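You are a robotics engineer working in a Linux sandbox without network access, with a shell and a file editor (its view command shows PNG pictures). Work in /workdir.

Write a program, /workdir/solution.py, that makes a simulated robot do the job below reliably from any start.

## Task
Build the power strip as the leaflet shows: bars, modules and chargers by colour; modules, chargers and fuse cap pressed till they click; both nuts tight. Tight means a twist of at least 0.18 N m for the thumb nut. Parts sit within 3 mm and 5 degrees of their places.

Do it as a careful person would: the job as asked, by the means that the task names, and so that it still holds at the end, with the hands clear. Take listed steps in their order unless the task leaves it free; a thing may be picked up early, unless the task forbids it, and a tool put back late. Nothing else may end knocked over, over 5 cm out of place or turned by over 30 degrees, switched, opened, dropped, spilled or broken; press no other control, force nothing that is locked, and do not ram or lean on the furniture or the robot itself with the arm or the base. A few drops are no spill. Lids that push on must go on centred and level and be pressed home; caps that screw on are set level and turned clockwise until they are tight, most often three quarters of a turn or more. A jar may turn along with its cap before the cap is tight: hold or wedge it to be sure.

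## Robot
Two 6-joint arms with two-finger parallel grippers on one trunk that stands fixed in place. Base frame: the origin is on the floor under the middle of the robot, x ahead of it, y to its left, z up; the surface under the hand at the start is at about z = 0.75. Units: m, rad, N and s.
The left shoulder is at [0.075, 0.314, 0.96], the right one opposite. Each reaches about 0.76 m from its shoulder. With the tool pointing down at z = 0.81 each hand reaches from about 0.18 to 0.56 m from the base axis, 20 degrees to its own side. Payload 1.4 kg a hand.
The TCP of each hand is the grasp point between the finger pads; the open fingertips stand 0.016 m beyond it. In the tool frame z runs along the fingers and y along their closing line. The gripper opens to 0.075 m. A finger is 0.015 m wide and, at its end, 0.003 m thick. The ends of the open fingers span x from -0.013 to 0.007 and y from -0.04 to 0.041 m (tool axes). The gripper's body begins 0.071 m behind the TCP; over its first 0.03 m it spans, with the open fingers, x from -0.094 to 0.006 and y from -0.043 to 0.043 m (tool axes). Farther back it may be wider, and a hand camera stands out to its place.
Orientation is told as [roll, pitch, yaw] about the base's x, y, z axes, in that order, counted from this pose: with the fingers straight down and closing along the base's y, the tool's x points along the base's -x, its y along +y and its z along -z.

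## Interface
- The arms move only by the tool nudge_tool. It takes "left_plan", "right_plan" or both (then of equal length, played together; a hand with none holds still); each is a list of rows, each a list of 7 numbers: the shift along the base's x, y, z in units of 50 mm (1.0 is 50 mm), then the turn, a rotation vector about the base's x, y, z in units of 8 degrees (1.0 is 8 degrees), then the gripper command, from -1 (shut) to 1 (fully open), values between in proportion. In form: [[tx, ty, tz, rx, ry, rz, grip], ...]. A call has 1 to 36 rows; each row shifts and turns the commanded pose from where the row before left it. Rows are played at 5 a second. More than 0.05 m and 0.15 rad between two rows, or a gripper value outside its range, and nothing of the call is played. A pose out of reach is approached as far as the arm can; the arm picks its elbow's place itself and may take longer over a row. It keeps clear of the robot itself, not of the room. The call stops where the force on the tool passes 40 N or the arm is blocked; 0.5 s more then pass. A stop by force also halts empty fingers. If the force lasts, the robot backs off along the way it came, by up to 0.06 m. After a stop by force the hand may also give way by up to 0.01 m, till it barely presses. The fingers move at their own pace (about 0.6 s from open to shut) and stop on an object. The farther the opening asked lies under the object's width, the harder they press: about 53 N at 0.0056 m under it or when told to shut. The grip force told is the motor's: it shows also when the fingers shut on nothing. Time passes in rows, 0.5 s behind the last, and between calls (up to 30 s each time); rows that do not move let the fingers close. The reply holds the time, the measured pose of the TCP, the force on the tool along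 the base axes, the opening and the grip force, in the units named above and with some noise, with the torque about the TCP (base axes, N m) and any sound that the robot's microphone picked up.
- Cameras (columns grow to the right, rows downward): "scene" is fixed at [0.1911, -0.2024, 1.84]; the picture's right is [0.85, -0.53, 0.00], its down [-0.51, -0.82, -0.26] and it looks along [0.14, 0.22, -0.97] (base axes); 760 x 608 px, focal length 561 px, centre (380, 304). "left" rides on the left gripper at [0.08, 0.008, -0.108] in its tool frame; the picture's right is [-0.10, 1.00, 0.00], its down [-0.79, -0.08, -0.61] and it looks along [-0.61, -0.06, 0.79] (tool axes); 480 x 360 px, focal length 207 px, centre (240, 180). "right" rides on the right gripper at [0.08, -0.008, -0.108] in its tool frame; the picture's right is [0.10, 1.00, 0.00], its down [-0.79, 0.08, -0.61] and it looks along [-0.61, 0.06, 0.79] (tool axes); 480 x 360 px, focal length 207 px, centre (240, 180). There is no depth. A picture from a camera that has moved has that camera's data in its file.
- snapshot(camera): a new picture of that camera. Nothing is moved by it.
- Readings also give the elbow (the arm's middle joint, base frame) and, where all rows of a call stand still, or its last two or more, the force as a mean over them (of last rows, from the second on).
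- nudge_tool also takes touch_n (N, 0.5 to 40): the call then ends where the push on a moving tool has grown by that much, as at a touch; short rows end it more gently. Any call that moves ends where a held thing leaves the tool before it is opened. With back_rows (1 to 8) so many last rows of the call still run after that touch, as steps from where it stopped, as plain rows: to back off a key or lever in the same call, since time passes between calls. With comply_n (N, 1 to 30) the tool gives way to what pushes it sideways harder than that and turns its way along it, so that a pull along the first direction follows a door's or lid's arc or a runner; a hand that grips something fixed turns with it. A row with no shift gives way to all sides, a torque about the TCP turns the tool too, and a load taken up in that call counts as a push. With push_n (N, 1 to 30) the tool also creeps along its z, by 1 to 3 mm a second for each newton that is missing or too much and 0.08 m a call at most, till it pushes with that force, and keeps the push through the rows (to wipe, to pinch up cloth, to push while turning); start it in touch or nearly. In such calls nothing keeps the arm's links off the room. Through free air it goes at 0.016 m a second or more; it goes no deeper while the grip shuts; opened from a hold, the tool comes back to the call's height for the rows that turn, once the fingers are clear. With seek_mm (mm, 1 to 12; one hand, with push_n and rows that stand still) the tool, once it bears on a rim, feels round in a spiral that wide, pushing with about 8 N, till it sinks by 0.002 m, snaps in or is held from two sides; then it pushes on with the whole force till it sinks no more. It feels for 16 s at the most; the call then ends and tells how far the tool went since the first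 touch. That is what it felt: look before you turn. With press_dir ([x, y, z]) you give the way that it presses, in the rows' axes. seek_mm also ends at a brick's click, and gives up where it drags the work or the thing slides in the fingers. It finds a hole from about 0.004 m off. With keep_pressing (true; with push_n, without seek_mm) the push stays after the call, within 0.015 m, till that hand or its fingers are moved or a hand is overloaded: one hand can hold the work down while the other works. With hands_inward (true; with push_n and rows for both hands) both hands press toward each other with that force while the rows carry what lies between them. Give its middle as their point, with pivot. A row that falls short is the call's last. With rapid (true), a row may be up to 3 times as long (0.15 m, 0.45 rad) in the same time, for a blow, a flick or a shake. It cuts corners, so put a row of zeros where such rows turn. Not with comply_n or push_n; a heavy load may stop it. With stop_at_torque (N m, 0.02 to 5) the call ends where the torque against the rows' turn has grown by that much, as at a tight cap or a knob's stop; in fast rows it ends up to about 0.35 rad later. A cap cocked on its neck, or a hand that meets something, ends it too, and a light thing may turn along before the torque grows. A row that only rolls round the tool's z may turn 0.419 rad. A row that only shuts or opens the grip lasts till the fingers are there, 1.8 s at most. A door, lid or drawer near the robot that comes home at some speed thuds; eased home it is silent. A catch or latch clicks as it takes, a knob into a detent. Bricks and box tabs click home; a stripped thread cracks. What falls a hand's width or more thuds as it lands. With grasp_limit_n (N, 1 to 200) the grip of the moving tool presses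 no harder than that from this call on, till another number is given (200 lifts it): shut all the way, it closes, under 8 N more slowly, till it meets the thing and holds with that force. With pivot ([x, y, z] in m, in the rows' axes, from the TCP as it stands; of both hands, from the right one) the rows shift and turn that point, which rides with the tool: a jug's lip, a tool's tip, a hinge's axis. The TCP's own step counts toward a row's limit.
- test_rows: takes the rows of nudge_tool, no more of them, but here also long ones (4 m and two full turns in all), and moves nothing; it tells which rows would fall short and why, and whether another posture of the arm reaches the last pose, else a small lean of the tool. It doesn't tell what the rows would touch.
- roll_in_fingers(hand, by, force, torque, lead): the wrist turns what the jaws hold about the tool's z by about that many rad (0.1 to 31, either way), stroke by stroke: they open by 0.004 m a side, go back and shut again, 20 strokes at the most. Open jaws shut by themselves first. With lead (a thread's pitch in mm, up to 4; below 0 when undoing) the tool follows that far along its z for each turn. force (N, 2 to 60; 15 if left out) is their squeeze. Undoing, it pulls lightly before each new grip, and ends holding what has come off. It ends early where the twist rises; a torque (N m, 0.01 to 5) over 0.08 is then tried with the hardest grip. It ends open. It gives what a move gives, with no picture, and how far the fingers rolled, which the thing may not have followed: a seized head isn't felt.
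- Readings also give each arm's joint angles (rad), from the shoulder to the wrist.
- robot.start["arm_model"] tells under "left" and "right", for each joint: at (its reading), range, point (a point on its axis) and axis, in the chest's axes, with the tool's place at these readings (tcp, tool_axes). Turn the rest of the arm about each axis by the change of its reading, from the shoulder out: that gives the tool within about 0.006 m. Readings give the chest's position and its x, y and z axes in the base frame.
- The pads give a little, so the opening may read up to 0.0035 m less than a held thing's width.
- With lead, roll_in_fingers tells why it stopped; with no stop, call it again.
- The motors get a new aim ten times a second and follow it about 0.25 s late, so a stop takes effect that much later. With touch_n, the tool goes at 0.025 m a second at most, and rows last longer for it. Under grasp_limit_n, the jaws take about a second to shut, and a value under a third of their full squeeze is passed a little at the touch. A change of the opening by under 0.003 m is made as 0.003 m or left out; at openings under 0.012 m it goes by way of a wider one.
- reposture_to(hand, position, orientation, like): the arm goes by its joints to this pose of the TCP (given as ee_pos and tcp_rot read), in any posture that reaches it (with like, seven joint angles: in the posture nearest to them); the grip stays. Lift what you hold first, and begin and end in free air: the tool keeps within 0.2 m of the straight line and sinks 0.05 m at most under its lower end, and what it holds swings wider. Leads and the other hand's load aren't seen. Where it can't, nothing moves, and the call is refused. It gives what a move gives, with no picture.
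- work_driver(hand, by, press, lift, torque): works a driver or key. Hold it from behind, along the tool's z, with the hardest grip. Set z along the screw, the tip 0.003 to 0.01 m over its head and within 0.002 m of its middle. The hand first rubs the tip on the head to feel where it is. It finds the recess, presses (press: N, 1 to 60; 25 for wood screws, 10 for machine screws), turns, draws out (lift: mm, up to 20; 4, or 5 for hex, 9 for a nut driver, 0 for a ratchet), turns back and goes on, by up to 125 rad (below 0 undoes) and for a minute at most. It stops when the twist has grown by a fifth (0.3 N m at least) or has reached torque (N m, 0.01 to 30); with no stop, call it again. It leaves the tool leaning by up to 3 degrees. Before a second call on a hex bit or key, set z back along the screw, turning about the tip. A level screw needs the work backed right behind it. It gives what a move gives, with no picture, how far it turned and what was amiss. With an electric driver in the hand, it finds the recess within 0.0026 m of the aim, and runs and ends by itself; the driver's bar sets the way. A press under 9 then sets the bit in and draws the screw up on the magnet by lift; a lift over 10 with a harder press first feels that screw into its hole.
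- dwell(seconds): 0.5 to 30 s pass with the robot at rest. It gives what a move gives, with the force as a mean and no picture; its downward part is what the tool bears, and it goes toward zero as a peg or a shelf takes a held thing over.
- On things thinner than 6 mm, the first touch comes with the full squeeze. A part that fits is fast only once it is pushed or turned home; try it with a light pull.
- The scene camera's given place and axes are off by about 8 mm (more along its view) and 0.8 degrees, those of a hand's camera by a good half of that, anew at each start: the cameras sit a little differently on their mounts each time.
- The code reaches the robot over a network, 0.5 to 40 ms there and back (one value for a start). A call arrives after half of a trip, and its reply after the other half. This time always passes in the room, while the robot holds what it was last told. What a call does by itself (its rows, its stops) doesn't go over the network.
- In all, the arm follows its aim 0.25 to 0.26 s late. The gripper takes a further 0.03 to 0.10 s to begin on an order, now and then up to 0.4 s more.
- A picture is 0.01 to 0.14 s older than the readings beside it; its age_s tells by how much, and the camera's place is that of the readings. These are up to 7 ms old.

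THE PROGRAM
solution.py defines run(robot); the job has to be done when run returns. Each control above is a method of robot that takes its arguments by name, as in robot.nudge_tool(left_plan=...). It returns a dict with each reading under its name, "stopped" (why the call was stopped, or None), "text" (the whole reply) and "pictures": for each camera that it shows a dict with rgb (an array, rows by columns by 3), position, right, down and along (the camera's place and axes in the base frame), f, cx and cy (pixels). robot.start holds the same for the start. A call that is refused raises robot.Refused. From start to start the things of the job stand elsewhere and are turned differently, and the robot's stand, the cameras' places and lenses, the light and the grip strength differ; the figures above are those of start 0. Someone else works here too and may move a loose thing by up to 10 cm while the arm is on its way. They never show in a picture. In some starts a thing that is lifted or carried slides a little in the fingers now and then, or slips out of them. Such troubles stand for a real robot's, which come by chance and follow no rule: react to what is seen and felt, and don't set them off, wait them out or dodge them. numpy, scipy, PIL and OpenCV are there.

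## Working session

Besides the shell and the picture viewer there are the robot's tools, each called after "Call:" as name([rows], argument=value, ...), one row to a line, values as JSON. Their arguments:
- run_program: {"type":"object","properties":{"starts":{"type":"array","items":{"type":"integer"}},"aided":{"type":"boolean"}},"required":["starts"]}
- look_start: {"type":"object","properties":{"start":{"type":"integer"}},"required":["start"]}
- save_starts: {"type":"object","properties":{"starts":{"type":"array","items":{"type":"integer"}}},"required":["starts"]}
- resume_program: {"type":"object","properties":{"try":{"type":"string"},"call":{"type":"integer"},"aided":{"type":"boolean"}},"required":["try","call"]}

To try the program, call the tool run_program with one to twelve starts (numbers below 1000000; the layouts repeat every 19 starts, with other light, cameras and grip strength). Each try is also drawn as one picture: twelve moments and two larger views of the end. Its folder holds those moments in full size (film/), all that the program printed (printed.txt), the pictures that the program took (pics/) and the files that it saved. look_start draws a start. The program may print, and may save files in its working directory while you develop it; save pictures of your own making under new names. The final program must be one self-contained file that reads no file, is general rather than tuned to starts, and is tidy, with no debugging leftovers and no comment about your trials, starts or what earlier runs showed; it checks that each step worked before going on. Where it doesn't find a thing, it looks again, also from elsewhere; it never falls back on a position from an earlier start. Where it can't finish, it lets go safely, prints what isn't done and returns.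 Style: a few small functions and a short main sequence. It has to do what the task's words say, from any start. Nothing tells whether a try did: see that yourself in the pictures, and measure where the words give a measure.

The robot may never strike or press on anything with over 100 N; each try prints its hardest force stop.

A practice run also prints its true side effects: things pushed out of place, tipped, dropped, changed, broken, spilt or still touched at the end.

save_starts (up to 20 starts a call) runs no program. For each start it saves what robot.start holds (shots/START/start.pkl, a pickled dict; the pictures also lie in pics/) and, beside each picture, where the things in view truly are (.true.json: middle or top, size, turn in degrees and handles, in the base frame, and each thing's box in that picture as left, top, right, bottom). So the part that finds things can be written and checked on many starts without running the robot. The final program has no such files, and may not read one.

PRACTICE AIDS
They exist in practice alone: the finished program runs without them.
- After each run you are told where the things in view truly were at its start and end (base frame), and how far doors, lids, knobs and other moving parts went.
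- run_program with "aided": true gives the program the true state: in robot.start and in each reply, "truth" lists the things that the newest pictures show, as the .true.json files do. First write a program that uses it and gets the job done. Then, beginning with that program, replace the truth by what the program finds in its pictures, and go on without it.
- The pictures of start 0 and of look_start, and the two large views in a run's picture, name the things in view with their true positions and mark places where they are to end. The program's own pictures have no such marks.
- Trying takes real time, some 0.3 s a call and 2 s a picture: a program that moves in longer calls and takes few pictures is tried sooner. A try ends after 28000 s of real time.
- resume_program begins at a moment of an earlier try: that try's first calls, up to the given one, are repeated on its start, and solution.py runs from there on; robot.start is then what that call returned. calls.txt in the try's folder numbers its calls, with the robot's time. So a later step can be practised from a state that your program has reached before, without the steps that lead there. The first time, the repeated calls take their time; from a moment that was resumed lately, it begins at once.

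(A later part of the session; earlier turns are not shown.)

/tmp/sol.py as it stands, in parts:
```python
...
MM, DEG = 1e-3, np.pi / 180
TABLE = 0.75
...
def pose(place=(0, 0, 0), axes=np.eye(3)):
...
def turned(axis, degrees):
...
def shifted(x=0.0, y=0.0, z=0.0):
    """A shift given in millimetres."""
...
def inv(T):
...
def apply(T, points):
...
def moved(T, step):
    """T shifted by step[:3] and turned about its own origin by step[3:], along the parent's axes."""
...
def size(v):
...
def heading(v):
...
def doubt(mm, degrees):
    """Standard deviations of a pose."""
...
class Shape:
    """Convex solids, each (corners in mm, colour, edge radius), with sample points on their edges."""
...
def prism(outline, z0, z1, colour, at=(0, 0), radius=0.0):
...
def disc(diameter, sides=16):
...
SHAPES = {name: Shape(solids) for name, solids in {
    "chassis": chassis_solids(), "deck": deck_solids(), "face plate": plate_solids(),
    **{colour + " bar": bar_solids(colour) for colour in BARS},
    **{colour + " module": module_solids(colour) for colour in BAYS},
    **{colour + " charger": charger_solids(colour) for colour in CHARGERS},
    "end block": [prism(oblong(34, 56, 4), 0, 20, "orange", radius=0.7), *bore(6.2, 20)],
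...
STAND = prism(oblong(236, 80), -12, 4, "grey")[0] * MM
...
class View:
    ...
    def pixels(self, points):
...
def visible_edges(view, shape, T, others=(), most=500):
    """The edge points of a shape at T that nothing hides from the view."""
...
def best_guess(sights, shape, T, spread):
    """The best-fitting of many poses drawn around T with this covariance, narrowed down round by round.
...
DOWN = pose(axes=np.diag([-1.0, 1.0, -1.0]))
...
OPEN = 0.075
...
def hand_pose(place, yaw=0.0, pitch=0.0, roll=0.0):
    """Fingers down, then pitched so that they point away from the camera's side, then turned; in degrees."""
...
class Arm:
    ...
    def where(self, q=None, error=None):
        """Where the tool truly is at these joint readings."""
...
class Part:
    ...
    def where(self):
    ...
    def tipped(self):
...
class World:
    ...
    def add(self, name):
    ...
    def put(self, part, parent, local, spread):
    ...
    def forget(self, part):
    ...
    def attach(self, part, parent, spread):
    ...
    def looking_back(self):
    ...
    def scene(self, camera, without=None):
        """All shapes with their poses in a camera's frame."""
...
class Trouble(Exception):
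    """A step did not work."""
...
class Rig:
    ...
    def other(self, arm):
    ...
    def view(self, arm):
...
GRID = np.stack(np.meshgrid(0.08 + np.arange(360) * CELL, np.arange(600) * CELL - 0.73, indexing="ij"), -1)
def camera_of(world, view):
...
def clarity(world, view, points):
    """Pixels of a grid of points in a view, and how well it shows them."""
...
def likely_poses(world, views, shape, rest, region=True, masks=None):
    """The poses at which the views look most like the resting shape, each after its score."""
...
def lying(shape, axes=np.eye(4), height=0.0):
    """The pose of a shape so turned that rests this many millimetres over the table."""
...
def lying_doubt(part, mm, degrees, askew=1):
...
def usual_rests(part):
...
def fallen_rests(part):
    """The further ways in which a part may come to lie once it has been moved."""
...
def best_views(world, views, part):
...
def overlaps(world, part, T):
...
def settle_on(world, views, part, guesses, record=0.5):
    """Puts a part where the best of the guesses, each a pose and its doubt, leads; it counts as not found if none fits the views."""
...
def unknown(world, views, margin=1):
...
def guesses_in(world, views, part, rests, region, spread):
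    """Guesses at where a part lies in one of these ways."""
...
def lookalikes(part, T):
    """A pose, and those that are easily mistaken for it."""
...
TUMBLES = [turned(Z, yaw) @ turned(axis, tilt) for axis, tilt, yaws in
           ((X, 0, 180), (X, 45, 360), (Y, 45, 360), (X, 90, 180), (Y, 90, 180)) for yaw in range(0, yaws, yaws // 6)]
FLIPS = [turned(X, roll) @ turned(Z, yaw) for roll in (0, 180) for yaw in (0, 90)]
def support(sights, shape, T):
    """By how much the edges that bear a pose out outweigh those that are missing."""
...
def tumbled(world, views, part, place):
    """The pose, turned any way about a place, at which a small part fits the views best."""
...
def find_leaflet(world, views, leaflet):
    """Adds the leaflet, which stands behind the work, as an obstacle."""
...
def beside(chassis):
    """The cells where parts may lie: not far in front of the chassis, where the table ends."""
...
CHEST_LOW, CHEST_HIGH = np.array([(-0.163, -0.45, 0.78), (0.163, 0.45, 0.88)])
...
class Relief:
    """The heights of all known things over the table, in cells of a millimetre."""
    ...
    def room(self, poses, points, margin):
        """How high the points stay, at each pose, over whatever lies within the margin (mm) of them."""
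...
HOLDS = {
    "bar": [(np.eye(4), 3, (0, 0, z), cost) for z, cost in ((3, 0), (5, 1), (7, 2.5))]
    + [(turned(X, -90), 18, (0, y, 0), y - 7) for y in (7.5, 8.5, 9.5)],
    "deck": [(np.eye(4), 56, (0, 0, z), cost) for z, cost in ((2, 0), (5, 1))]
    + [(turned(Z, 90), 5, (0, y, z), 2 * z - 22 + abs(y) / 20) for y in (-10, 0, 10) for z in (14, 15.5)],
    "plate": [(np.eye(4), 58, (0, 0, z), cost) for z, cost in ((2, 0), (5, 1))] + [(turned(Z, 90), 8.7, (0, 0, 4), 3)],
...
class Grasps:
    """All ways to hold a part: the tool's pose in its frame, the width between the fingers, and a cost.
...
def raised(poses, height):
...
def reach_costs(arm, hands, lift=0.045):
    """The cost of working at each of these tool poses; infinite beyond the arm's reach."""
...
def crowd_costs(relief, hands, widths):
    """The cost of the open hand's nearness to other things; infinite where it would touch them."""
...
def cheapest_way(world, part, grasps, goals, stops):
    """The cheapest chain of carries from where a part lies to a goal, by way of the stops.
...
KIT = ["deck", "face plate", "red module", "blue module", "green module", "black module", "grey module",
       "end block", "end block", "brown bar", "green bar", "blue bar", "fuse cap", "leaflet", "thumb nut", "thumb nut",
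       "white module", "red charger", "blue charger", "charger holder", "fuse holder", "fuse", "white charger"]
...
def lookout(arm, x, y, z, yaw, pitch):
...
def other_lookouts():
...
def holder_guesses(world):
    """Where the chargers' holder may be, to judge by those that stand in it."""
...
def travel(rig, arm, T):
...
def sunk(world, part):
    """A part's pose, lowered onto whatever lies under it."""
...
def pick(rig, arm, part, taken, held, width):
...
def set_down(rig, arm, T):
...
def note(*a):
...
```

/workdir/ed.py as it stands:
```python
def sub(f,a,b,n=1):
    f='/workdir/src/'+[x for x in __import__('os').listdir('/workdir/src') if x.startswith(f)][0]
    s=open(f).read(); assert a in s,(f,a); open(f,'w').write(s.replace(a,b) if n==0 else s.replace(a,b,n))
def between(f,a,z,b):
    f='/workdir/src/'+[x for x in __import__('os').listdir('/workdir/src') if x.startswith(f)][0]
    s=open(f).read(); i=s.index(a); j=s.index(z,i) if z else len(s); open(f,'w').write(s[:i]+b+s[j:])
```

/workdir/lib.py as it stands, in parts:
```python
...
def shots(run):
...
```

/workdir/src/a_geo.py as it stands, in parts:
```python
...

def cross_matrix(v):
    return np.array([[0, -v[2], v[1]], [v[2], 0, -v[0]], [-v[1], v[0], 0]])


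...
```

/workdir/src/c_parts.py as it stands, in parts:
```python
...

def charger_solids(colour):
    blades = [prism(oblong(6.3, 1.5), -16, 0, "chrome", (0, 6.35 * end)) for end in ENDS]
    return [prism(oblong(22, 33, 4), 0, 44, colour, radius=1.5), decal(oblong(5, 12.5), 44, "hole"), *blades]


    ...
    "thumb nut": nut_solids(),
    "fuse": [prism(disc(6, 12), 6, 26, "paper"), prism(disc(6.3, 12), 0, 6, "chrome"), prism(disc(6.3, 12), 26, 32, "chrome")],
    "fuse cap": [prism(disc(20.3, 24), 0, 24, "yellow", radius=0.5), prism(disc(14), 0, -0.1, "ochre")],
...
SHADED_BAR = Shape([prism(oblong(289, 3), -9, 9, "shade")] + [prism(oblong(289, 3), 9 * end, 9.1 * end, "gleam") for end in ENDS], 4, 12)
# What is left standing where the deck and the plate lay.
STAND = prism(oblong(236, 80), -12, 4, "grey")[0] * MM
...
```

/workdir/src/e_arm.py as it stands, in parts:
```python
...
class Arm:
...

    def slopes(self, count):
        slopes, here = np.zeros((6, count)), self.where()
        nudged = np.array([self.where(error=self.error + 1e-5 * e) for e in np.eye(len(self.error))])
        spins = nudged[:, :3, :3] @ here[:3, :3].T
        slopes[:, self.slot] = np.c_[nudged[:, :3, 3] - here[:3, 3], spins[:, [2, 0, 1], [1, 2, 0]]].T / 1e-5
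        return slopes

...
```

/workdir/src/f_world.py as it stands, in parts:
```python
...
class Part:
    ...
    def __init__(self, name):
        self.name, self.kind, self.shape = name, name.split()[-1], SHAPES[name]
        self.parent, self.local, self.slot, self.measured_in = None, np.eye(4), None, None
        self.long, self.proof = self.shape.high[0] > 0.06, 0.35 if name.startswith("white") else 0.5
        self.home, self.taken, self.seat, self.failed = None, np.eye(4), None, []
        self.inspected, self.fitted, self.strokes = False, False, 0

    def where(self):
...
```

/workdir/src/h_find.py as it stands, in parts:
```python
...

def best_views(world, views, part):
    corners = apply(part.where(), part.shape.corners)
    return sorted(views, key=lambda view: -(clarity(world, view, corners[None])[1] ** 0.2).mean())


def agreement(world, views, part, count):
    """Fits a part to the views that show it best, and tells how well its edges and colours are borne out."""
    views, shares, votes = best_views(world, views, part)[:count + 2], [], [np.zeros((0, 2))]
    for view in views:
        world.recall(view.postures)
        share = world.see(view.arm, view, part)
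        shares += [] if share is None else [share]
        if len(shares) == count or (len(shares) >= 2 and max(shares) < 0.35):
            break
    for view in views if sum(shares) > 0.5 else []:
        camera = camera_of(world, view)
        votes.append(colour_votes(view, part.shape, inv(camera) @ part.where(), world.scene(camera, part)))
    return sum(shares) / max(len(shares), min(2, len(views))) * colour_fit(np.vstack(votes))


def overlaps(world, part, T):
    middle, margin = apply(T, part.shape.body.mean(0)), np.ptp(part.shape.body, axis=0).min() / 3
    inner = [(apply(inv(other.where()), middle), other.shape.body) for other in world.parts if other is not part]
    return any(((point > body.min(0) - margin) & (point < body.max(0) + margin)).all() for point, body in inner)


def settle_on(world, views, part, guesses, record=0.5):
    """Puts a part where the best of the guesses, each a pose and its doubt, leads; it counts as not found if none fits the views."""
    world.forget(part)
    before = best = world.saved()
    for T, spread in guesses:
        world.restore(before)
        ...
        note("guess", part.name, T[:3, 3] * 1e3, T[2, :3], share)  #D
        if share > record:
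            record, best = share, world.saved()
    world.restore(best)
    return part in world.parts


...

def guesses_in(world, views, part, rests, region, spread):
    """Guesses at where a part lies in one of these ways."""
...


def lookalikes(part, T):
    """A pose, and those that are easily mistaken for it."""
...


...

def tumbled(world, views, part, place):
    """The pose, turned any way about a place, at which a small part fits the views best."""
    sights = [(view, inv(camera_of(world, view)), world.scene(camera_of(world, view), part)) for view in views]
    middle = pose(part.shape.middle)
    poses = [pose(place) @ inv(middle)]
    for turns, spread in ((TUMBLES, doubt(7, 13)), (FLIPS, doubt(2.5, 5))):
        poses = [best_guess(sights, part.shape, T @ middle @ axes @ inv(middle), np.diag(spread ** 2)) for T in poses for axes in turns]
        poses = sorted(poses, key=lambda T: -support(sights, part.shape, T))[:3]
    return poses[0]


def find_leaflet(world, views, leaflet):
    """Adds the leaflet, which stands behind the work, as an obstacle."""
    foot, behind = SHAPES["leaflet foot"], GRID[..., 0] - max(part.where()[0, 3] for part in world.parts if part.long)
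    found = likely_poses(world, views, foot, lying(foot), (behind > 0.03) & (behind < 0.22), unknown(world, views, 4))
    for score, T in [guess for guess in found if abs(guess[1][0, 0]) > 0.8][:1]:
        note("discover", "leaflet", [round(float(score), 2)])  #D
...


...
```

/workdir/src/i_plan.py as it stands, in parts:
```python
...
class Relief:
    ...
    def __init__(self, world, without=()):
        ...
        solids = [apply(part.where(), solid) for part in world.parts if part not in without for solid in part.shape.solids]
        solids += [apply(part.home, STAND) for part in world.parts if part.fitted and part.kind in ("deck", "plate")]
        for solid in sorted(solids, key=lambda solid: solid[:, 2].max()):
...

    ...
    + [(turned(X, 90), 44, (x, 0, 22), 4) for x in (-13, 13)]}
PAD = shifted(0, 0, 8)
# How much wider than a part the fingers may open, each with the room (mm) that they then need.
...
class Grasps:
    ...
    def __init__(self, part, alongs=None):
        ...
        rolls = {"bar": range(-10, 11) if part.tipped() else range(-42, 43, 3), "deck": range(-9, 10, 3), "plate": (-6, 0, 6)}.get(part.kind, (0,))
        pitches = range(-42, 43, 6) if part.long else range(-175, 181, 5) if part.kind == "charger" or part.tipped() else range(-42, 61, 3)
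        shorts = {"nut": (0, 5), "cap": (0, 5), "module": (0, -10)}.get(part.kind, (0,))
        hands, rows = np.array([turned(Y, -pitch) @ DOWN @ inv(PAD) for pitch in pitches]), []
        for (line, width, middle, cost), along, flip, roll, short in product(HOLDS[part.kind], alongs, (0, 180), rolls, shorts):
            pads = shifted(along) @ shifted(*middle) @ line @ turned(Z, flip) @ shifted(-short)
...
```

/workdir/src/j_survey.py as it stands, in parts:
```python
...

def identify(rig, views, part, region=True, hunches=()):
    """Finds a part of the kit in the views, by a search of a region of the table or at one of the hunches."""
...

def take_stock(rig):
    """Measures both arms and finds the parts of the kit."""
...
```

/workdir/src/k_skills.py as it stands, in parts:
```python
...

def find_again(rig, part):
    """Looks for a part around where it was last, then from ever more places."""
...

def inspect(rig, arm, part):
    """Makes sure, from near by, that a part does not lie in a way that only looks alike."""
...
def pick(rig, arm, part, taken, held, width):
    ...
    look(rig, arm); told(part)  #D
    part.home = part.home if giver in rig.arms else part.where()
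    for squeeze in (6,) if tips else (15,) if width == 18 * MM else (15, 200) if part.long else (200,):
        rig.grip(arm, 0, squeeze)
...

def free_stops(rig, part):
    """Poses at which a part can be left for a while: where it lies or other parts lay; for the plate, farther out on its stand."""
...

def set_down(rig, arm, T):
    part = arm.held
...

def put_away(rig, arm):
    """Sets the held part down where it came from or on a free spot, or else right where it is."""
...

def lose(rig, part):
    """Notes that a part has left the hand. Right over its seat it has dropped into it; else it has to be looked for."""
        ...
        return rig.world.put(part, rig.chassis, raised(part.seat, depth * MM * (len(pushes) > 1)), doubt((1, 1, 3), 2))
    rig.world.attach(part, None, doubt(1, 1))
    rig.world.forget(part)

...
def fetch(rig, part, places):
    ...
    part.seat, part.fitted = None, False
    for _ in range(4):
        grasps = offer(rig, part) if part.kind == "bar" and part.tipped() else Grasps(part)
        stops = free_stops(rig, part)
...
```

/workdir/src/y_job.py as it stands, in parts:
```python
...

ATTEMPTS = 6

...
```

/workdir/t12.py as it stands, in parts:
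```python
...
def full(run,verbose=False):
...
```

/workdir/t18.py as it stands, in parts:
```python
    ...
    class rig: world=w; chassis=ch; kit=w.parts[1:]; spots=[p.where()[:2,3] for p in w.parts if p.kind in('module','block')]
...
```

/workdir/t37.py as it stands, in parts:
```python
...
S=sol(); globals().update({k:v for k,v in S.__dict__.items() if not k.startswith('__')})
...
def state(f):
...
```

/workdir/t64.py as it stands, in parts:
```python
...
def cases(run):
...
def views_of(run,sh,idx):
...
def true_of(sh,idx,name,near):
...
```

View /workdir/v/a.png

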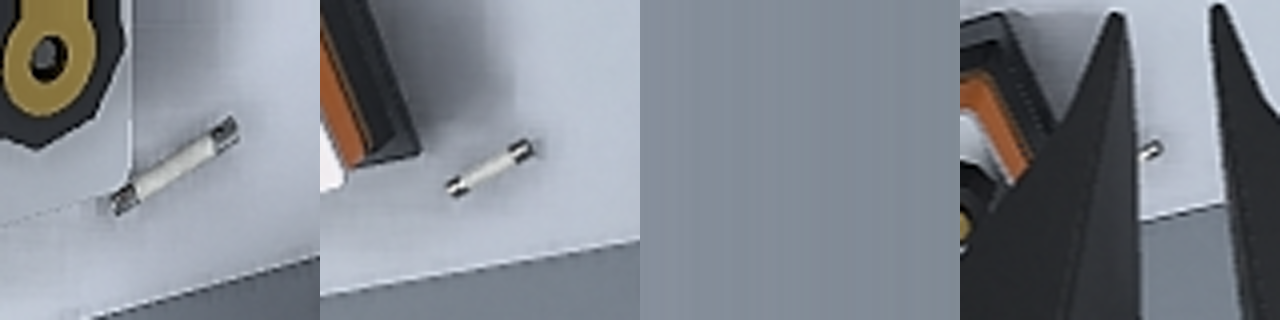

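```bash
cd /workdir && cp -r src /tmp/src_pre43 && cat > e1.py <<'E'
from ed import *
sub('c_','''def charger_solids''','''def fuse_solids(caps):
    return [prism(disc(6, 12), 6, 26, "paper"), prism(disc(6.3, 12), 0, 6, caps), prism(disc(6.3, 12), 26, 32, caps)]


def charger_solids''')
sub('c_','''    "fuse": [prism(disc(6, 12), 6, 26, "paper"), prism(disc(6.3, 12), 0, 6, "chrome"), prism(disc(6.3, 12), 26, 32, "chrome")],''','''    "fuse": fuse_solids("chrome"),''')
sub('c_','''# What is left standing''','''# The caps of a fuse that lies on the table look dark.
FALLEN_FUSE = Shape(fuse_solids("black"), 1.5)
# What is left standing''')
sub('a_','''def cross_matrix''','''def tilt(T):
    return np.arccos(np.clip(T[..., 2, 2], -1, 1)) / DEG


def cross_matrix''')
sub('f_','''        self.home, self.taken, self.seat, self.failed = None, np.eye(4), None, []
        self.inspected, self.fitted, self.strokes = False, False, 0
''','''        self.homes, self.taken, self.seat, self.failed = [], np.eye(4), None, []
        self.inspected, self.dropped, self.fitted, self.strokes = False, False, False, 0
''')
sub('f_','''    def slopes(self, count):
        above''','''    def fallen(self):
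        return self.kind in FALLEN_HOLDS and tilt(self.where()) > 35

    def slopes(self, count):
        above''')
sub('i_','apply(part.home, STAND)','apply(part.homes[0], STAND)')
sub('i_','''PAD = shifted''','''FALLEN_HOLDS = {
    "module": [(turned(Z, yaw), 44, (0, 0, z), cost) for yaw in (0, 90) for z, cost in ((8, 0), (4, 1))],
    "block": [(turned(Z, yaw), width, (0, 0, 10), 0) for yaw, width in ((0, 56), (90, 34))],
    "nut": [(turned(Z, yaw), 26.4, (0, 0, z), 0) for yaw in np.arange(22.5, 180, 45) for z in (5, 11)],
    "cap": [(turned(Z, yaw), 20.3, (0, 0, z), 0) for yaw in range(0, 180, 10) for z in (9, 15)]}
PAD = shifted''')
sub('i_','''if part.kind == "charger" or part.tipped() else''','''if part.kind == "charger" or tilt(part.where()) > 35 else''')
sub('i_','''        hands, rows = np.array([turned(Y, -pitch) @ DOWN @ inv(PAD) for pitch in pitches]), []
        for (line, width, middle, cost), along, flip, roll, short in product(HOLDS[part.kind], alongs''','''        holds = (FALLEN_HOLDS if part.fallen() else HOLDS)[part.kind]
        hands, rows = np.array([turned(Y, -pitch) @ DOWN @ inv(PAD) for pitch in pitches]), []
        for (line, width, middle, cost), along, flip, roll, short in product(holds, alongs''')
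sub('k_','''    part.home = part.home if giver in rig.arms else part.where()
''','''    part.homes += [part.where()] * (giver not in rig.arms)
''')
between('h_','def guesses_in','def lookalikes','''def guesses_in(world, views, part, rests, region, spread, masked=True):
    """Guesses at where a part lies in one of these ways."""
    masks, poses = masked and unknown(world, views), []
    for rest in rests:
        found = [guess for guess in likely_poses(world, views, part.shape, rest, region, masks) if not overlaps(world, part, guess[1])]
        poses += [T for score, T in found[:5] if score > max(found[0][0] - 0.15, 0.07)]
        note("discover", part.name, [round(float(g[0]), 2) for g in found[:5]])  #D
    return [(other, spread) for T in poses for other in lookalikes(part, T)]


''')
between('h_','def best_views','def agreement','''def best_views(world, views, points):
    return sorted(views, key=lambda view: -(clarity(world, view, points[None])[1] ** 0.2).mean())


''')
sub('h_','''    views, shares, votes = best_views(world, views, part)[:count + 2], [], [np.zeros((0, 2))]''','''    views, shares, votes = best_views(world, views, apply(part.where(), part.shape.corners))[:count + 2], [], [np.zeros((0, 2))]''')
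between('h_','def tumbled','def find_leaflet','''def tumbled(world, views, part, place):
    """A guess at how a small part lies that may be turned any way about a place."""
    middle = pose(part.shape.middle)
    poses, views = [pose(place) @ inv(middle)], best_views(world, views, place + part.shape.corners - part.shape.middle)[:3]
    sights = [(view, inv(camera_of(world, view)), world.scene(camera_of(world, view), part)) for view in views]
    for turns, spread in ((TUMBLES, doubt(7, 13)), (FLIPS, doubt(2.5, 5))):
        poses = [best_guess(sights, part.shape, T @ middle @ axes @ inv(middle), np.diag(spread ** 2)) for T in poses for axes in turns]
        poses = sorted(poses, key=lambda T: -support(sights, part.shape, T))[:3]
    return poses[0] @ middle @ turned(X, 180 * (part.kind == "block" and tilt(poses[0]) > 90)) @ inv(middle), doubt(1.5, 3)


def distinct(places):
    return [place for index, place in enumerate(places) if all(size(place - other) > 0.018 for other in places[:index])]


''')
between('j_','def identify','def take_stock','''def dropped_guesses(world, views, part, region, guesses):
    """Adds to some guesses the ways in which a part may lie after a fall, on the table or on other things."""
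    askew = lying_doubt(part, 6, 10, 6)
    if part.kind == "fuse":
        part.shape, guesses = FALLEN_FUSE, []
    guesses = guesses + guesses_in(world, views, part, fallen_rests(part), region, askew)
    if not part.long:
        guesses += guesses_in(world, views, part, [raised(fallen_rests(part)[0], height) for height in (0.016, 0.045)], region, askew, False)
    if not (part.long or part.kind == "fuse"):
        guesses += [tumbled(world, views, part, place) for place in distinct([apply(T, part.shape.middle) for T, _ in guesses])]
    return guesses


def identify(rig, views, part, region=True, hunches=()):
    """Finds a part of the kit in the views, by a search of a region of the table or at one of the hunches."""
    world, region = rig.world, beside(rig.chassis) & region
    with world.looking_back():
        if part.name == "leaflet":
            return find_leaflet(world, views, part)
        if part.name == "charger holder" and settle_on(world, views, part, zip(holder_guesses(world), repeat(lying_doubt(part, 4, 15)))):
            return True
        if part.name == "fuse" and not (part.dropped and len(part.failed) % 2):
            holder = rig.kit[KIT.index("fuse holder")]
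            if holder in world.parts and not part.failed or identify(rig, views, holder, region):
                world.put(part, holder, shifted(z=3), doubt(0.3, 1))
            return part in world.parts
        world.forget(part)
        guesses = [*hunches, *guesses_in(world, views, part, usual_rests(part), region, lying_doubt(part, 6, 10))]
        if part.dropped:
            return settle_on(world, views, part, dropped_guesses(world, views, part, region, guesses), 0.5 if part.long else 0.3)
        return settle_on(world, views, part, guesses)


''')
E
python3 e1.py && cat t37.py && cat build.py && grep -n "\.home\b" src/*.py exp/m_drop.py t18.py
```

```text
from lib import *
import sys,glob
S=sol(); globals().update({k:v for k,v in S.__dict__.items() if not k.startswith('__')})
np.set_printoptions(precision=3,suppress=True)
def state(f):
    class R: start=None; Refused=Exception
    return S.revive(R,open(glob.glob(f)[0],'rb').read())[0]
if __name__=='__main__':
  rig=state('runs/034_start81/state_224_trouble.pkl'); w=rig.world
  part=[p for p in w.parts if p.name=='deck'][0]
  print(part.where(), rig.chassis.where())
  G=Grasps(part); h=part.where()@G.taken; g=rig.chassis.where()@seats(part)[0]@G.held
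  R=Relief(w,[part])
  for a in w.arms:
    c0=reach_costs(a,h,.015); c1=reach_costs(a,g,.045)
    print(a.name,np.isfinite(c0).sum(),np.isfinite(c1).sum(),np.isfinite(c0+c1).sum(), a.error[6:12]/DEG, a.error[:3]*1e3)
    for i in np.flatnonzero(np.isfinite(c0))[::12]:
        print(i,G.widths[i],c0[i],c1[i],crowd_costs(R,h[[i]],G.widths[[i]]),crowd_costs(R,g[[i]],G.widths[[i]]),(a.joints_for(h[i])/DEG).round(),(a.joints_for(g[i])/DEG).round())
#!/usr/bin/env python3
# build.py [main-file] [--final] [-o out]
import sys,glob,re
args=[a for a in sys.argv[1:] if not a.startswith('-')]
files=sorted(glob.glob('/workdir/src/[a-y]_*.py'))
body=''.join(open(f).read() for f in files)
main=open(args[0] if args else '/workdir/src/z_main.py').read()
if '--final' in sys.argv:
    out=''.join(l for l in (body+main).splitlines(True) if not l.rstrip().endswith('#D'))
else:
    st=[a[8:] for a in sys.argv if a.startswith('--state=')]
    import base64,zlib
    out=body+open('/workdir/src/dbg.py').read()+'import zlib\n_STATE=%s\n'%('zlib.decompress(base64.b64decode(%r))'%base64.b64encode(zlib.compress(open(glob.glob(st[0])[0],'rb').read())) if st else None)+main
open(args[1] if len(args)>1 else '/workdir/solution.py','w').write(out)
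src/k_skills.py:215:    stops = np.array([part.home, *free_stops(rig, part)])
t18.py:33:        part.home,part.fitted=part.where(),True; part.parent,part.local=ch,Se[0]
```

```bash
cd /workdir && sed -i 's/part.home,part.fitted=part.where(),True/part.homes,part.fitted=[part.where()],True/' t18.py && cat > e2.py <<'E'
from ed import *
between('j_','def dropped_guesses','def take_stock','''def find_fuse(rig, views, fuse, region):
    """Finds the fuse by its holder; once it has been dropped, every other search is for the fuse itself."""
    world, holder = rig.world, rig.kit[KIT.index("fuse holder")]
    if fuse.dropped and len(fuse.failed) % 2:
        fuse.shape = FALLEN_FUSE
        settle_on(world, views, fuse, guesses_in(world, views, fuse, fallen_rests(fuse), region, lying_doubt(fuse, 4, 10)), 0.6)
    elif holder in world.parts and not fuse.failed or identify(rig, views, holder, region):
        world.put(fuse, holder, shifted(z=3), doubt(0.3, 1))
    return fuse in world.parts


def find_dropped(world, views, part, region, guesses):
    """Finds a small part that may lie any way round: about one of the guesses, or on top of other things."""
    rests = [raised(fallen_rests(part)[0], height) for height in (0.016, 0.045)]
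    places = [apply(T, part.shape.middle) for T, _ in guesses + guesses_in(world, views, part, rests, region, None, masked=False)]
    return settle_on(world, views, part, guesses + [tumbled(world, views, part, place) for place in distinct(places)], 0.3)


def identify(rig, views, part, region=True, hunches=()):
    """Finds a part of the kit in the views, by a search of a region of the table or at one of the hunches."""
    world, region = rig.world, beside(rig.chassis) & region
    world.forget(part)
    with world.looking_back():
        if part.name == "leaflet":
            return find_leaflet(world, views, part)
        if part.name == "fuse":
            return find_fuse(rig, views, part, region)
        if part.name == "charger holder" and settle_on(world, views, part, zip(holder_guesses(world), repeat(lying_doubt(part, 4, 15)))):
            return True
        guesses = [*hunches, *guesses_in(world, views, part, usual_rests(part), region, lying_doubt(part, 6, 10))]
        if part.failed:
            guesses += guesses_in(world, views, part, fallen_rests(part), region, lying_doubt(part, 6, 10, 6))
        return find_dropped(world, views, part, region, guesses) if part.dropped else settle_on(world, views, part, guesses)


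''')
between('k_','def find_again','def inspect','''def examine(rig, part):
    """Looks at a dropped part from near by and from three sides. Tells whether it is there."""
    world, place, views = rig.world, apply(part.where(), part.shape.middle), []
    for side in (-80, 0, 80):
        posts = np.array([hand_pose(place + Z * height, side + yaw, pitch) @ shifted(z=-30)
                          for height in (0.03, 0.06) for yaw in (-25, 0, 25) for pitch in (-15, 5, 25, 45)])
        costs = [reach_costs(arm, posts, 0) for arm in rig.arms] + crowd_costs(Relief(world), raised(posts, -0.01), np.full(len(posts), 0.06))
        if np.isfinite(costs.min()):
            arm = rig.arms[costs.min(1).argmin()]
            arm.opening = OPEN
            travel(rig, arm, posts[(costs.min(0) + 50 * posts[:, 2, 3]).argmin()])
            views.append(rig.view(arm))
    part.inspected, guesses = True, [(part.where(), doubt(2, 3))]
    with world.looking_back():
        return not views or settle_on(world, views, part, guesses + [tumbled(world, views, part, place)] * (part.kind != "fuse"), part.proof)


def find_again(rig, part):
    """Looks for a part around where it was last, then from ever more places. After many failures it may have been knocked over."""
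    last, views = sunk(rig.world, part), []
    posts = [(arm, lookout(arm, *place)) for arm in rig.arms for place in other_lookouts()]
    posts.sort(key=lambda post: size(post[1][:3, 3] - last[:3, 3]))
    part.shape, part.inspected, part.dropped = SHAPES[part.name], False, (part.dropped or len(part.failed) > 2) and not part.long
    for group, reach in ((posts[:4], 0.14), (posts[4:8], 0.3), (posts[8:], 2.0)):
        for arm, T in sorted(group, key=lambda post: post[0].side):
            arm.opening = OPEN
            travel(rig, arm, T)
            views.append(rig.view(arm))
        if identify(rig, views, part, size(GRID - last[:2, 3]) < reach, [(last, doubt(mm, mm)) for mm in (2, 5, 10)]):
            if part.parent or not part.dropped or examine(rig, part):
                return
    raise Trouble("it was not found")


''')
sub('k_','''            arm = rig.arms[costs.min(1).argmin()]
            arm.opening = OPEN
            travel(rig, arm, posts[(costs.min(0) + 50 * posts[:, 2, 3]).argmin()])
''','''            arm = rig.arms[costs.min(1).argmin()]
            arm.opening = OPEN
            travel(rig, arm, posts[costs.min(0).argmin()])
''')
sub('k_','''        costs = [reach_costs(arm, posts, 0) for arm in rig.arms] + crowd_costs(Relief(world), raised(posts, -0.01), np.full(len(posts), 0.06))
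''','''        costs = 50 * posts[:, 2, 3] + crowd_costs(Relief(world), raised(posts, -0.01), np.full(len(posts), 0.06))
        costs = costs + [reach_costs(arm, posts, 0) for arm in rig.arms]
''')
between('k_','def free_stops','def set_down','''def on_free_spots(rig, part, rests):
    """Poses at which a part rests in one of these ways, where it lies or where other parts lay."""
    spots = rig.spots + [part.where()[:2, 3]] * (part.parent is None)
    stops = np.concatenate([pose([*spot, 0]) @ turned(Z, yaw) @ rests for spot in spots for yaw in range(0, 360, 15)])
    return list(stops[Relief(rig.world, [part]).room(stops, part.shape.points[::3], 4) > -MM])


def free_stops(rig, part):
    """Poses at which a part can be left for a while; for the plate, farther out on its stand."""
    tipped = part.parent is None and part.tipped()
    if part.kind == "plate" and part.parent is None and part.where()[0, 3] < CHEST_HIGH[0] + 0.07:
        return [moved(part.where(), X * out) for out in (0.02, 0.026, 0.032)]
    if part.long or part.kind == "fuse" and not tipped:
        return []
    return on_free_spots(rig, part, [lying(part.shape, pose(axes=part.where()[:3, :3])) if tipped else usual_rests(part)[-1]])


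''')
between('k_','def put_away','def lose','''LEANS = np.array([hand_pose(Z * 0, 0, pitch) for pitch in range(-40, 56, 5)])


def put_away(rig, arm):
    """Sets the held part down, as upright as can be, where it came from or on a free spot, or else right where it is."""
    part, stands = arm.held, arm.held.kind in FALLEN_HOLDS
    tilted = on_free_spots(rig, part, [lying(part.shape, lean @ part.local) for lean in LEANS]) if stands else []
    stops = np.array([*part.homes, *free_stops(rig, part), *tilted])
    hands = stops @ inv(part.local)
    costs = reach_costs(arm, hands, 0.02) + 0.3 * stands * tilt(stops)
    open_ = np.isfinite(costs)
    costs[open_] += crowd_costs(Relief(rig.world, [part]), hands[open_], np.full(open_.sum(), arm.width))
    set_down(rig, arm, stops[costs.argmin()] if np.isfinite(costs.min()) else sunk(rig.world, part))


def turn_up(rig, part):
    """Takes up a fallen part, turns it as near to upright as the hand can, and lets it tip the rest of the way."""
    grasps = Grasps(part)
    grasps.costs += 0.3 * tilt(LEANS[:, None] @ np.linalg.inv(grasps.held)).min(0)
    arm, grasp, _ = cheapest_way(rig.world, part, grasps, [part.where()], [])
    pick(rig, arm, part, *grasp)
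    put_away(rig, arm)
    note("TURNED", part.name, tilt(part.where()))  #D
    if not examine(rig, part):
        find_again(rig, part)


''')
sub('k_','''    rig.world.attach(part, None, doubt(1, 1))
''','''    part.dropped = True
    rig.world.attach(part, None, doubt(1, 1))
''')
sub('k_','''    for _ in range(4):
        grasps = offer''','''    for _ in range(6):
        if part.fallen():
            turn_up(rig, part)
            continue
        grasps = offer''')
sub('y_','ATTEMPTS = 6','ATTEMPTS = 8')
E
python3 e2.py && python3 build.py && grep -n "def sol" -A8 lib.py && grep -n "def world_of" -A16 lib.py
```

```text
39:def sol(main='exp/e5.py'):
40-    import subprocess,sys,importlib
41-    subprocess.run(f'python3 /workdir/build.py {main} /tmp/sol.py',shell=True); sys.path.insert(0,'/tmp')
42-    return importlib.import_module('sol')
43-def world_of(S,d,run):
44-    """rebuild the world as it was when the shot was taken"""
45-    w=S.World(load(int(run.split('start')[1].split('_')[0])%19))
46-    w.parts=[S.Part(p['name']) for p in d['parts']]
47-    for a,s in zip(w.arms,d['arms']):
43:def world_of(S,d,run):
44-    """rebuild the world as it was when the shot was taken"""
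45-    w=S.World(load(int(run.split('start')[1].split('_')[0])%19))
46-    w.parts=[S.Part(p['name']) for p in d['parts']]
47-    for a,s in zip(w.arms,d['arms']):
48-        a.__dict__.update(s); a.held=None if s['held'] is None else w.parts[s['held']]
49-    for p,s in zip(w.parts,d['parts']):
50-        p.local,p.slot,p.parent=s['local'],s['slot'],None if s['parent'] is None else (w.arms+w.parts)[s['parent']]
51-    w.cov=d['cov']; arm=w.arms[d['arm']=='right']
52-    return w,arm,S.View(d['pic'],arm,w.postures())
53-def plot(rows,name='a.png',W=1500,H=150):
54-    ims=[]
55-    for label,ys in rows:
56-        ys=np.atleast_2d(np.array(ys,float)); im=np.full((H,W,3),255,np.uint8); lo,hi=np.nanmin(ys),np.nanmax(ys)
57-        for y,c in zip(ys,[(255,0,0),(0,150,0),(0,0,255),(0,0,0)]):
58-            P=np.int32(np.c_[np.linspace(5,W-5,len(y)),H-5-(y-lo)/(hi-lo+1e-12)*(H-10)]); cv2.polylines(im,[P],False,c,1,cv2.LINE_AA)
59-            for p in P: cv2.circle(im,tuple(p),2,c,-1)
```

```bash
cd /workdir && export OMP_NUM_THREADS=1 && cat > t66.py <<'E'
# stage-1 identify on 041 drops
from t64 import *
class R: pass
last=None
for run,name,call,idx,tr in cases(sys.argv[1]):
    if SHAPES[name].high[0]>0.06 or len(idx)<4 or not tr or (sys.argv[2:] and not re.search(sys.argv[2],name)): continue
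    if run!=last: sh=shots(run); last=run
    old=state(f'runs/{run}/state_{call}_trouble.pkl'); L=[a.held for a in old.arms if a.held][0].where()
    w,vs=views_of(run,sh,idx[:4]); part=w.add(name); t=true_of(sh,idx[:4],name,tr[0]['centre']) or tr[0]; c=np.array(t['centre'])
    rig=R(); rig.world=w; rig.chassis=[p for p in w.parts if p.name=='chassis'][0]; rig.kit=[next((p for p in w.parts if p.name==n),None) for n in KIT]
    w.put(part,None,L,doubt(1,1)); L=sunk(w,part); part.dropped=True; part.failed=[np.eye(4)]
    G=[]; S.note=lambda *a:G.append(round(float(a[-1]),2)) if a[0]=='guess' else None
    t0=time.time(); ok=identify(rig,vs,part,size(GRID-L[:2,3])<.14,[(L,doubt(m,m)) for m in (2,5,10)]); T=part.where()
    print(run[-3:],name,call,ok,'moved',round(size(L[:2,3]-c[:2])*1e3),'err',((apply(T,(part.shape.low+part.shape.high)/2)-c)*1e3).round(),'tilt',round(tilt(T)),'true',t['tilt'],'yaw',round(heading(T[:3,0])),t['yaw'],sorted(G)[::-1][:3],len(G),round(time.time()-t0),flush=True)
E
timeout 570 python3 t66.py 041_start16
```

```text
160 black module 270 True moved 73 err [0. 1. 0.] tilt 167 true 167 yaw 17 -73.0 [0.88, 0.55, 0.55] 30 45
160 grey module 370 True moved 24 err [-0.  4.  1.] tilt 1 true 0 yaw -82 -82.0 [0.66, 0.59, 0.56] 36 89
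160 blue module 507 True moved 156 err [-1.  4. -1.] tilt 23 true 24 yaw -106 -106.0 [0.32, 0.25, 0.24] 12 17
160 green module 681 True moved 63 err [ 3.  4. -2.] tilt 90 true 131 yaw 180 176.0 [0.35, 0.35, 0.32] 16 25
164 white module 395 True moved 344 err [  47. -376.  -22.] tilt 76 true 0 yaw 79 83.0 [0.98, 0.67, 0.64] 45 92
164 green module 580 True moved 58 err [ 3.  1. -0.] tilt 0 true 0 yaw 134 -45.0 [0.79, 0.77, 0.69] 20 30
164 end block 643 True moved 43 err [1. 1. 1.] tilt 1 true 0 yaw 80 80.0 [0.95, 0.95, 0.95] 18 39
164 end block 714 True moved 42 err [1. 0. 0.] tilt 1 true 0 yaw 139 139.0 [0.94, 0.94, 0.94] 19 25
164 thumb nut 877 True moved 353 err [ 68. 387.   5.] tilt 92 true 0 yaw 143 22.0 [0.84, 0.84, 0.84] 15 32
164 fuse 1224 True moved 24 err [2. 3. 0.] tilt 90 true 90 yaw 89 -160.0 [0.64, 0.64, 0.62] 10 1
164 fuse cap 1290 True moved 40 err [ 5.  3. -1.] tilt 168 true 172 yaw 20 -158.0 [0.92, 0.92, 0.83] 10 9
165 black module 278 True moved 49 err [0. 2. 0.] tilt 0 true 0 yaw 79 -101.0 [0.86, 0.83, 0.83] 20 27
165 white module 394 True moved 82 err [0. 2. 1.] tilt 94 true 96 yaw 177 -3.0 [0.72, 0.68, 0.6] 30 51
165 red module 491 True moved 31 err [ 1.  0. -2.] tilt 0 true 0 yaw 5 5.0 [0.79, 0.78, 0.77] 20 27
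165 end block 757 True moved 128 err [ 1.  0. -1.] tilt 90 true 90 yaw -147 -108.0 [0.91, 0.91, 0.91] 17 31
```

```bash
cd /workdir && export OMP_NUM_THREADS=1 && cat >> t66.py <<'E'
    if sys.argv[3:]:
        ims=[]
        for i,v in zip(idx,vs):
            F=inv(camera_of(w,v))@T; px=v.pixels(apply(F,part.shape.middle)); im=np.asarray(sh[i]['pic']['rgb'])
            im=cv2.resize(cv2.getRectSubPix(im,(80,80),tuple(map(float,px))),None,fx=4,fy=4,interpolation=cv2.INTER_CUBIC)
            E=visible_edges(v,part.shape,F,w.scene(camera_of(w,v),part))
            for p in v.pixels(apply(F,E.points)): cv2.circle(im,tuple(np.int32((p-px+40)*4)),1,(255,0,0),-1)
            ims.append(im)
        ALL=globals().get('ALL',[])+[np.hstack(ims)]; cv2.imwrite('v/a.png',np.vstack(ALL)[...,::-1])
E
sed -i "s/S.note=lambda \*a:G.append(round(float(a\[-1\]),2)) if a\[0\]=='guess' else None/S.note=lambda *a:(G.append(round(float(a[-1]),2)),name=='fuse' and sys.argv[3:] and print(*a)) if a[0]=='guess' else None/" t66.py; timeout 570 python3 t66.py 041_start164 'fuse$|white' 1
```

```text
164 white module 395 True moved 344 err [  47. -376.  -22.] tilt 76 true 0 yaw 79 83.0 [0.98, 0.67, 0.64] 45 96
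guess fuse [425.   182.5  753.15] [-1.  0.  0.] 0.6361204041006071
guess fuse [412.754 212.064 753.15 ] [-1.  0.  0.] 0.63904797176856
guess fuse [412.5  212.5  753.15] [-1.  0.  0.] 0.6168527923765602
guess fuse [422.123 181.981 753.15 ] [-1.  0.  0.] 0.6089673162997689
guess fuse [370.   182.5  753.15] [-1.  0.  0.] 0.34544927536231884
guess fuse [338.274 178.323 753.15 ] [-1.  0.  0.] 0.485242883724613
guess fuse [337.5  177.5  753.15] [-1.  0.  0.] 0.3792303338992643
guess fuse [368.741 184.426 753.15 ] [-1.  0.  0.] 0.3197060367454069
guess fuse [455.   130.   753.15] [-1.  0.  0.] 0.3129343207099113
guess fuse [457.789  98.122 753.15 ] [-1.  0.  0.] 0.32184130693231666
164 fuse 1224 True moved 24 err [2. 3. 0.] tilt 90 true 90 yaw 89 -160.0 [0.64, 0.64, 0.62] 10 1
```

View /workdir/v/a.png

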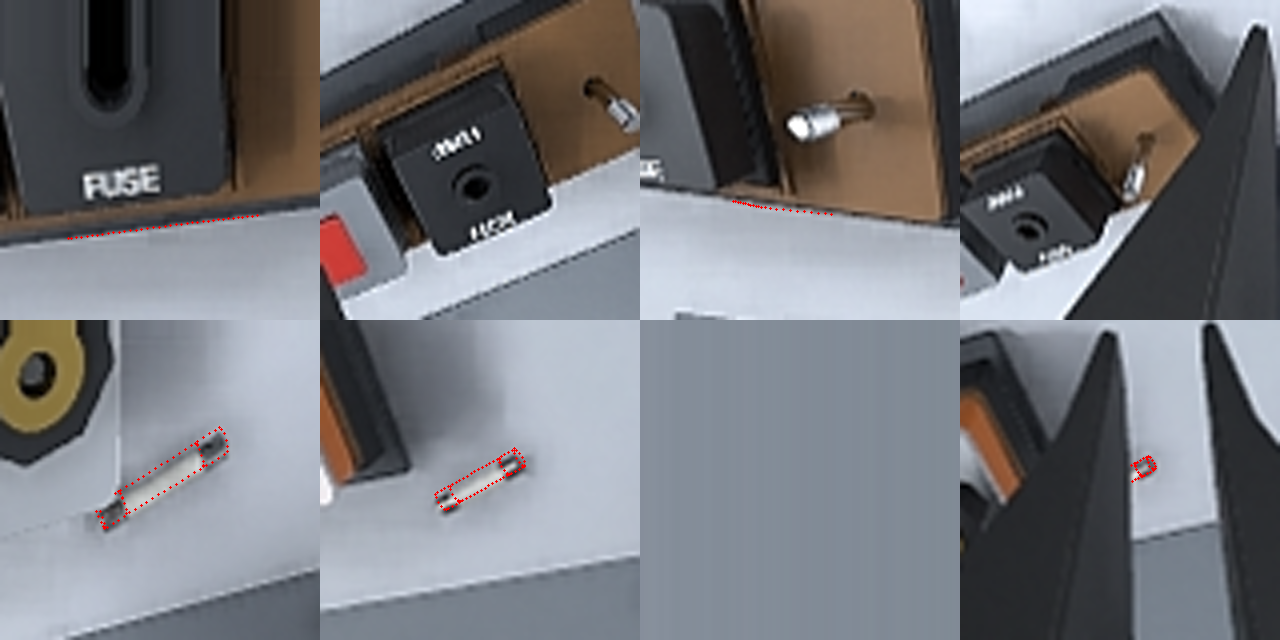

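```bash
cd /workdir && export OMP_NUM_THREADS=1 && cat > e3.py <<'E'
from ed import *
between('h_','def overlaps','def settle_on','''def overlaps(world, part, T):
    """Tells whether a part at this pose would lie within the table or another thing."""
    middle, margin = apply(T, part.shape.body.mean(0)), np.ptp(part.shape.body, axis=0).min() / 3
    inner = [(apply(inv(other.where()), middle), other.shape.body) for other in world.parts if other is not part]
    sunken = apply(T, part.shape.corners)[:, 2].min() < TABLE - 7 * MM
    return sunken or any(((point > body.min(0) - margin) & (point < body.max(0) + margin)).all() for point, body in inner)


''')
sub('h_','''        if share > record:
''','''        if share > record and not (part.dropped and overlaps(world, part, part.where())):
''')
sub('j_',"lying_doubt(fuse, 4, 10)), 0.6)","lying_doubt(fuse, 4, 10)))")
E
python3 e3.py; timeout 570 python3 t66.py 041_start164 'white' 1;  timeout 450 python3 t66.py 041_start178
```

```text
164 white module 395 True moved 344 err [ -37. -427.   13.] tilt 107 true 0 yaw -91 83.0 [0.98, 0.67, 0.64] 45 102
178 red module 373 True moved 109 err [1. 0. 1.] tilt 178 true 177 yaw -28 -118.0 [0.84, 0.84, 0.52] 23 41
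178 white module 477 True moved 41 err [-0.  2. -0.] tilt 101 true 101 yaw -62 -61.0 [0.82, 0.8, 0.76] 41 68
178 grey module 535 True moved 57 err [ 1. 36.  1.] tilt 102 true 166 yaw 170 151.0 [0.45, 0.44, 0.43] 47 123
```

View /workdir/v/a.png

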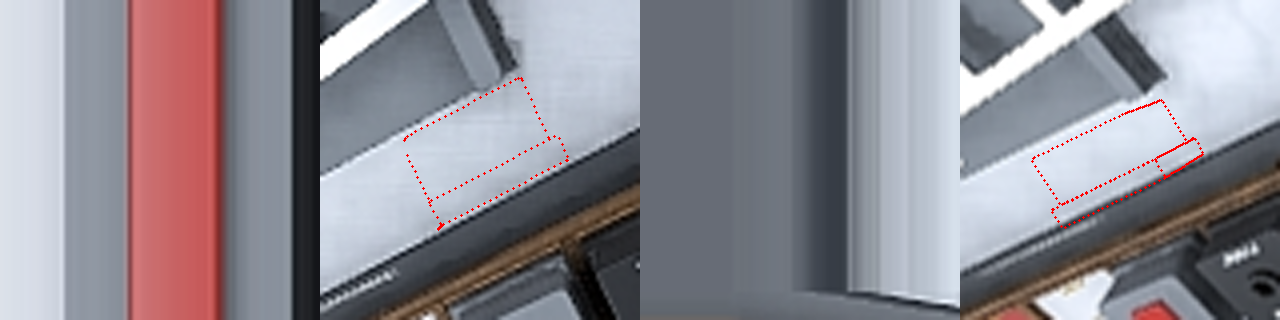

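```bash
cd /workdir && export OMP_NUM_THREADS=1 && cat > t65.py <<'E'
from t64 import *
rows=[]
for r,nm in (('041_start178','grey module'),('041_start154','grey module'),('041_start160','green module')):
  for run,name,call,idx,tr in cases(r):
    if name!=nm: continue
    sh=shots(run); w,vs=views_of(run,sh,idx[:4]); c=np.array((true_of(sh,idx[:4],name,tr[0]['centre']) or tr[0])['centre']); ims=[]
    for i,v in zip(idx,vs):
        px=v.pixels(apply(inv(camera_of(w,v)),c)); im=np.asarray(sh[i]['pic']['rgb'])
        ims.append(cv2.resize(cv2.getRectSubPix(im,(100,100),tuple(map(float,px))),None,fx=3,fy=3,interpolation=cv2.INTER_CUBIC))
    rows.append(np.hstack(ims))
cv2.imwrite('v/a.png',np.vstack(rows)[...,::-1])
E
python3 t65.py
```

```text
(no output)
```

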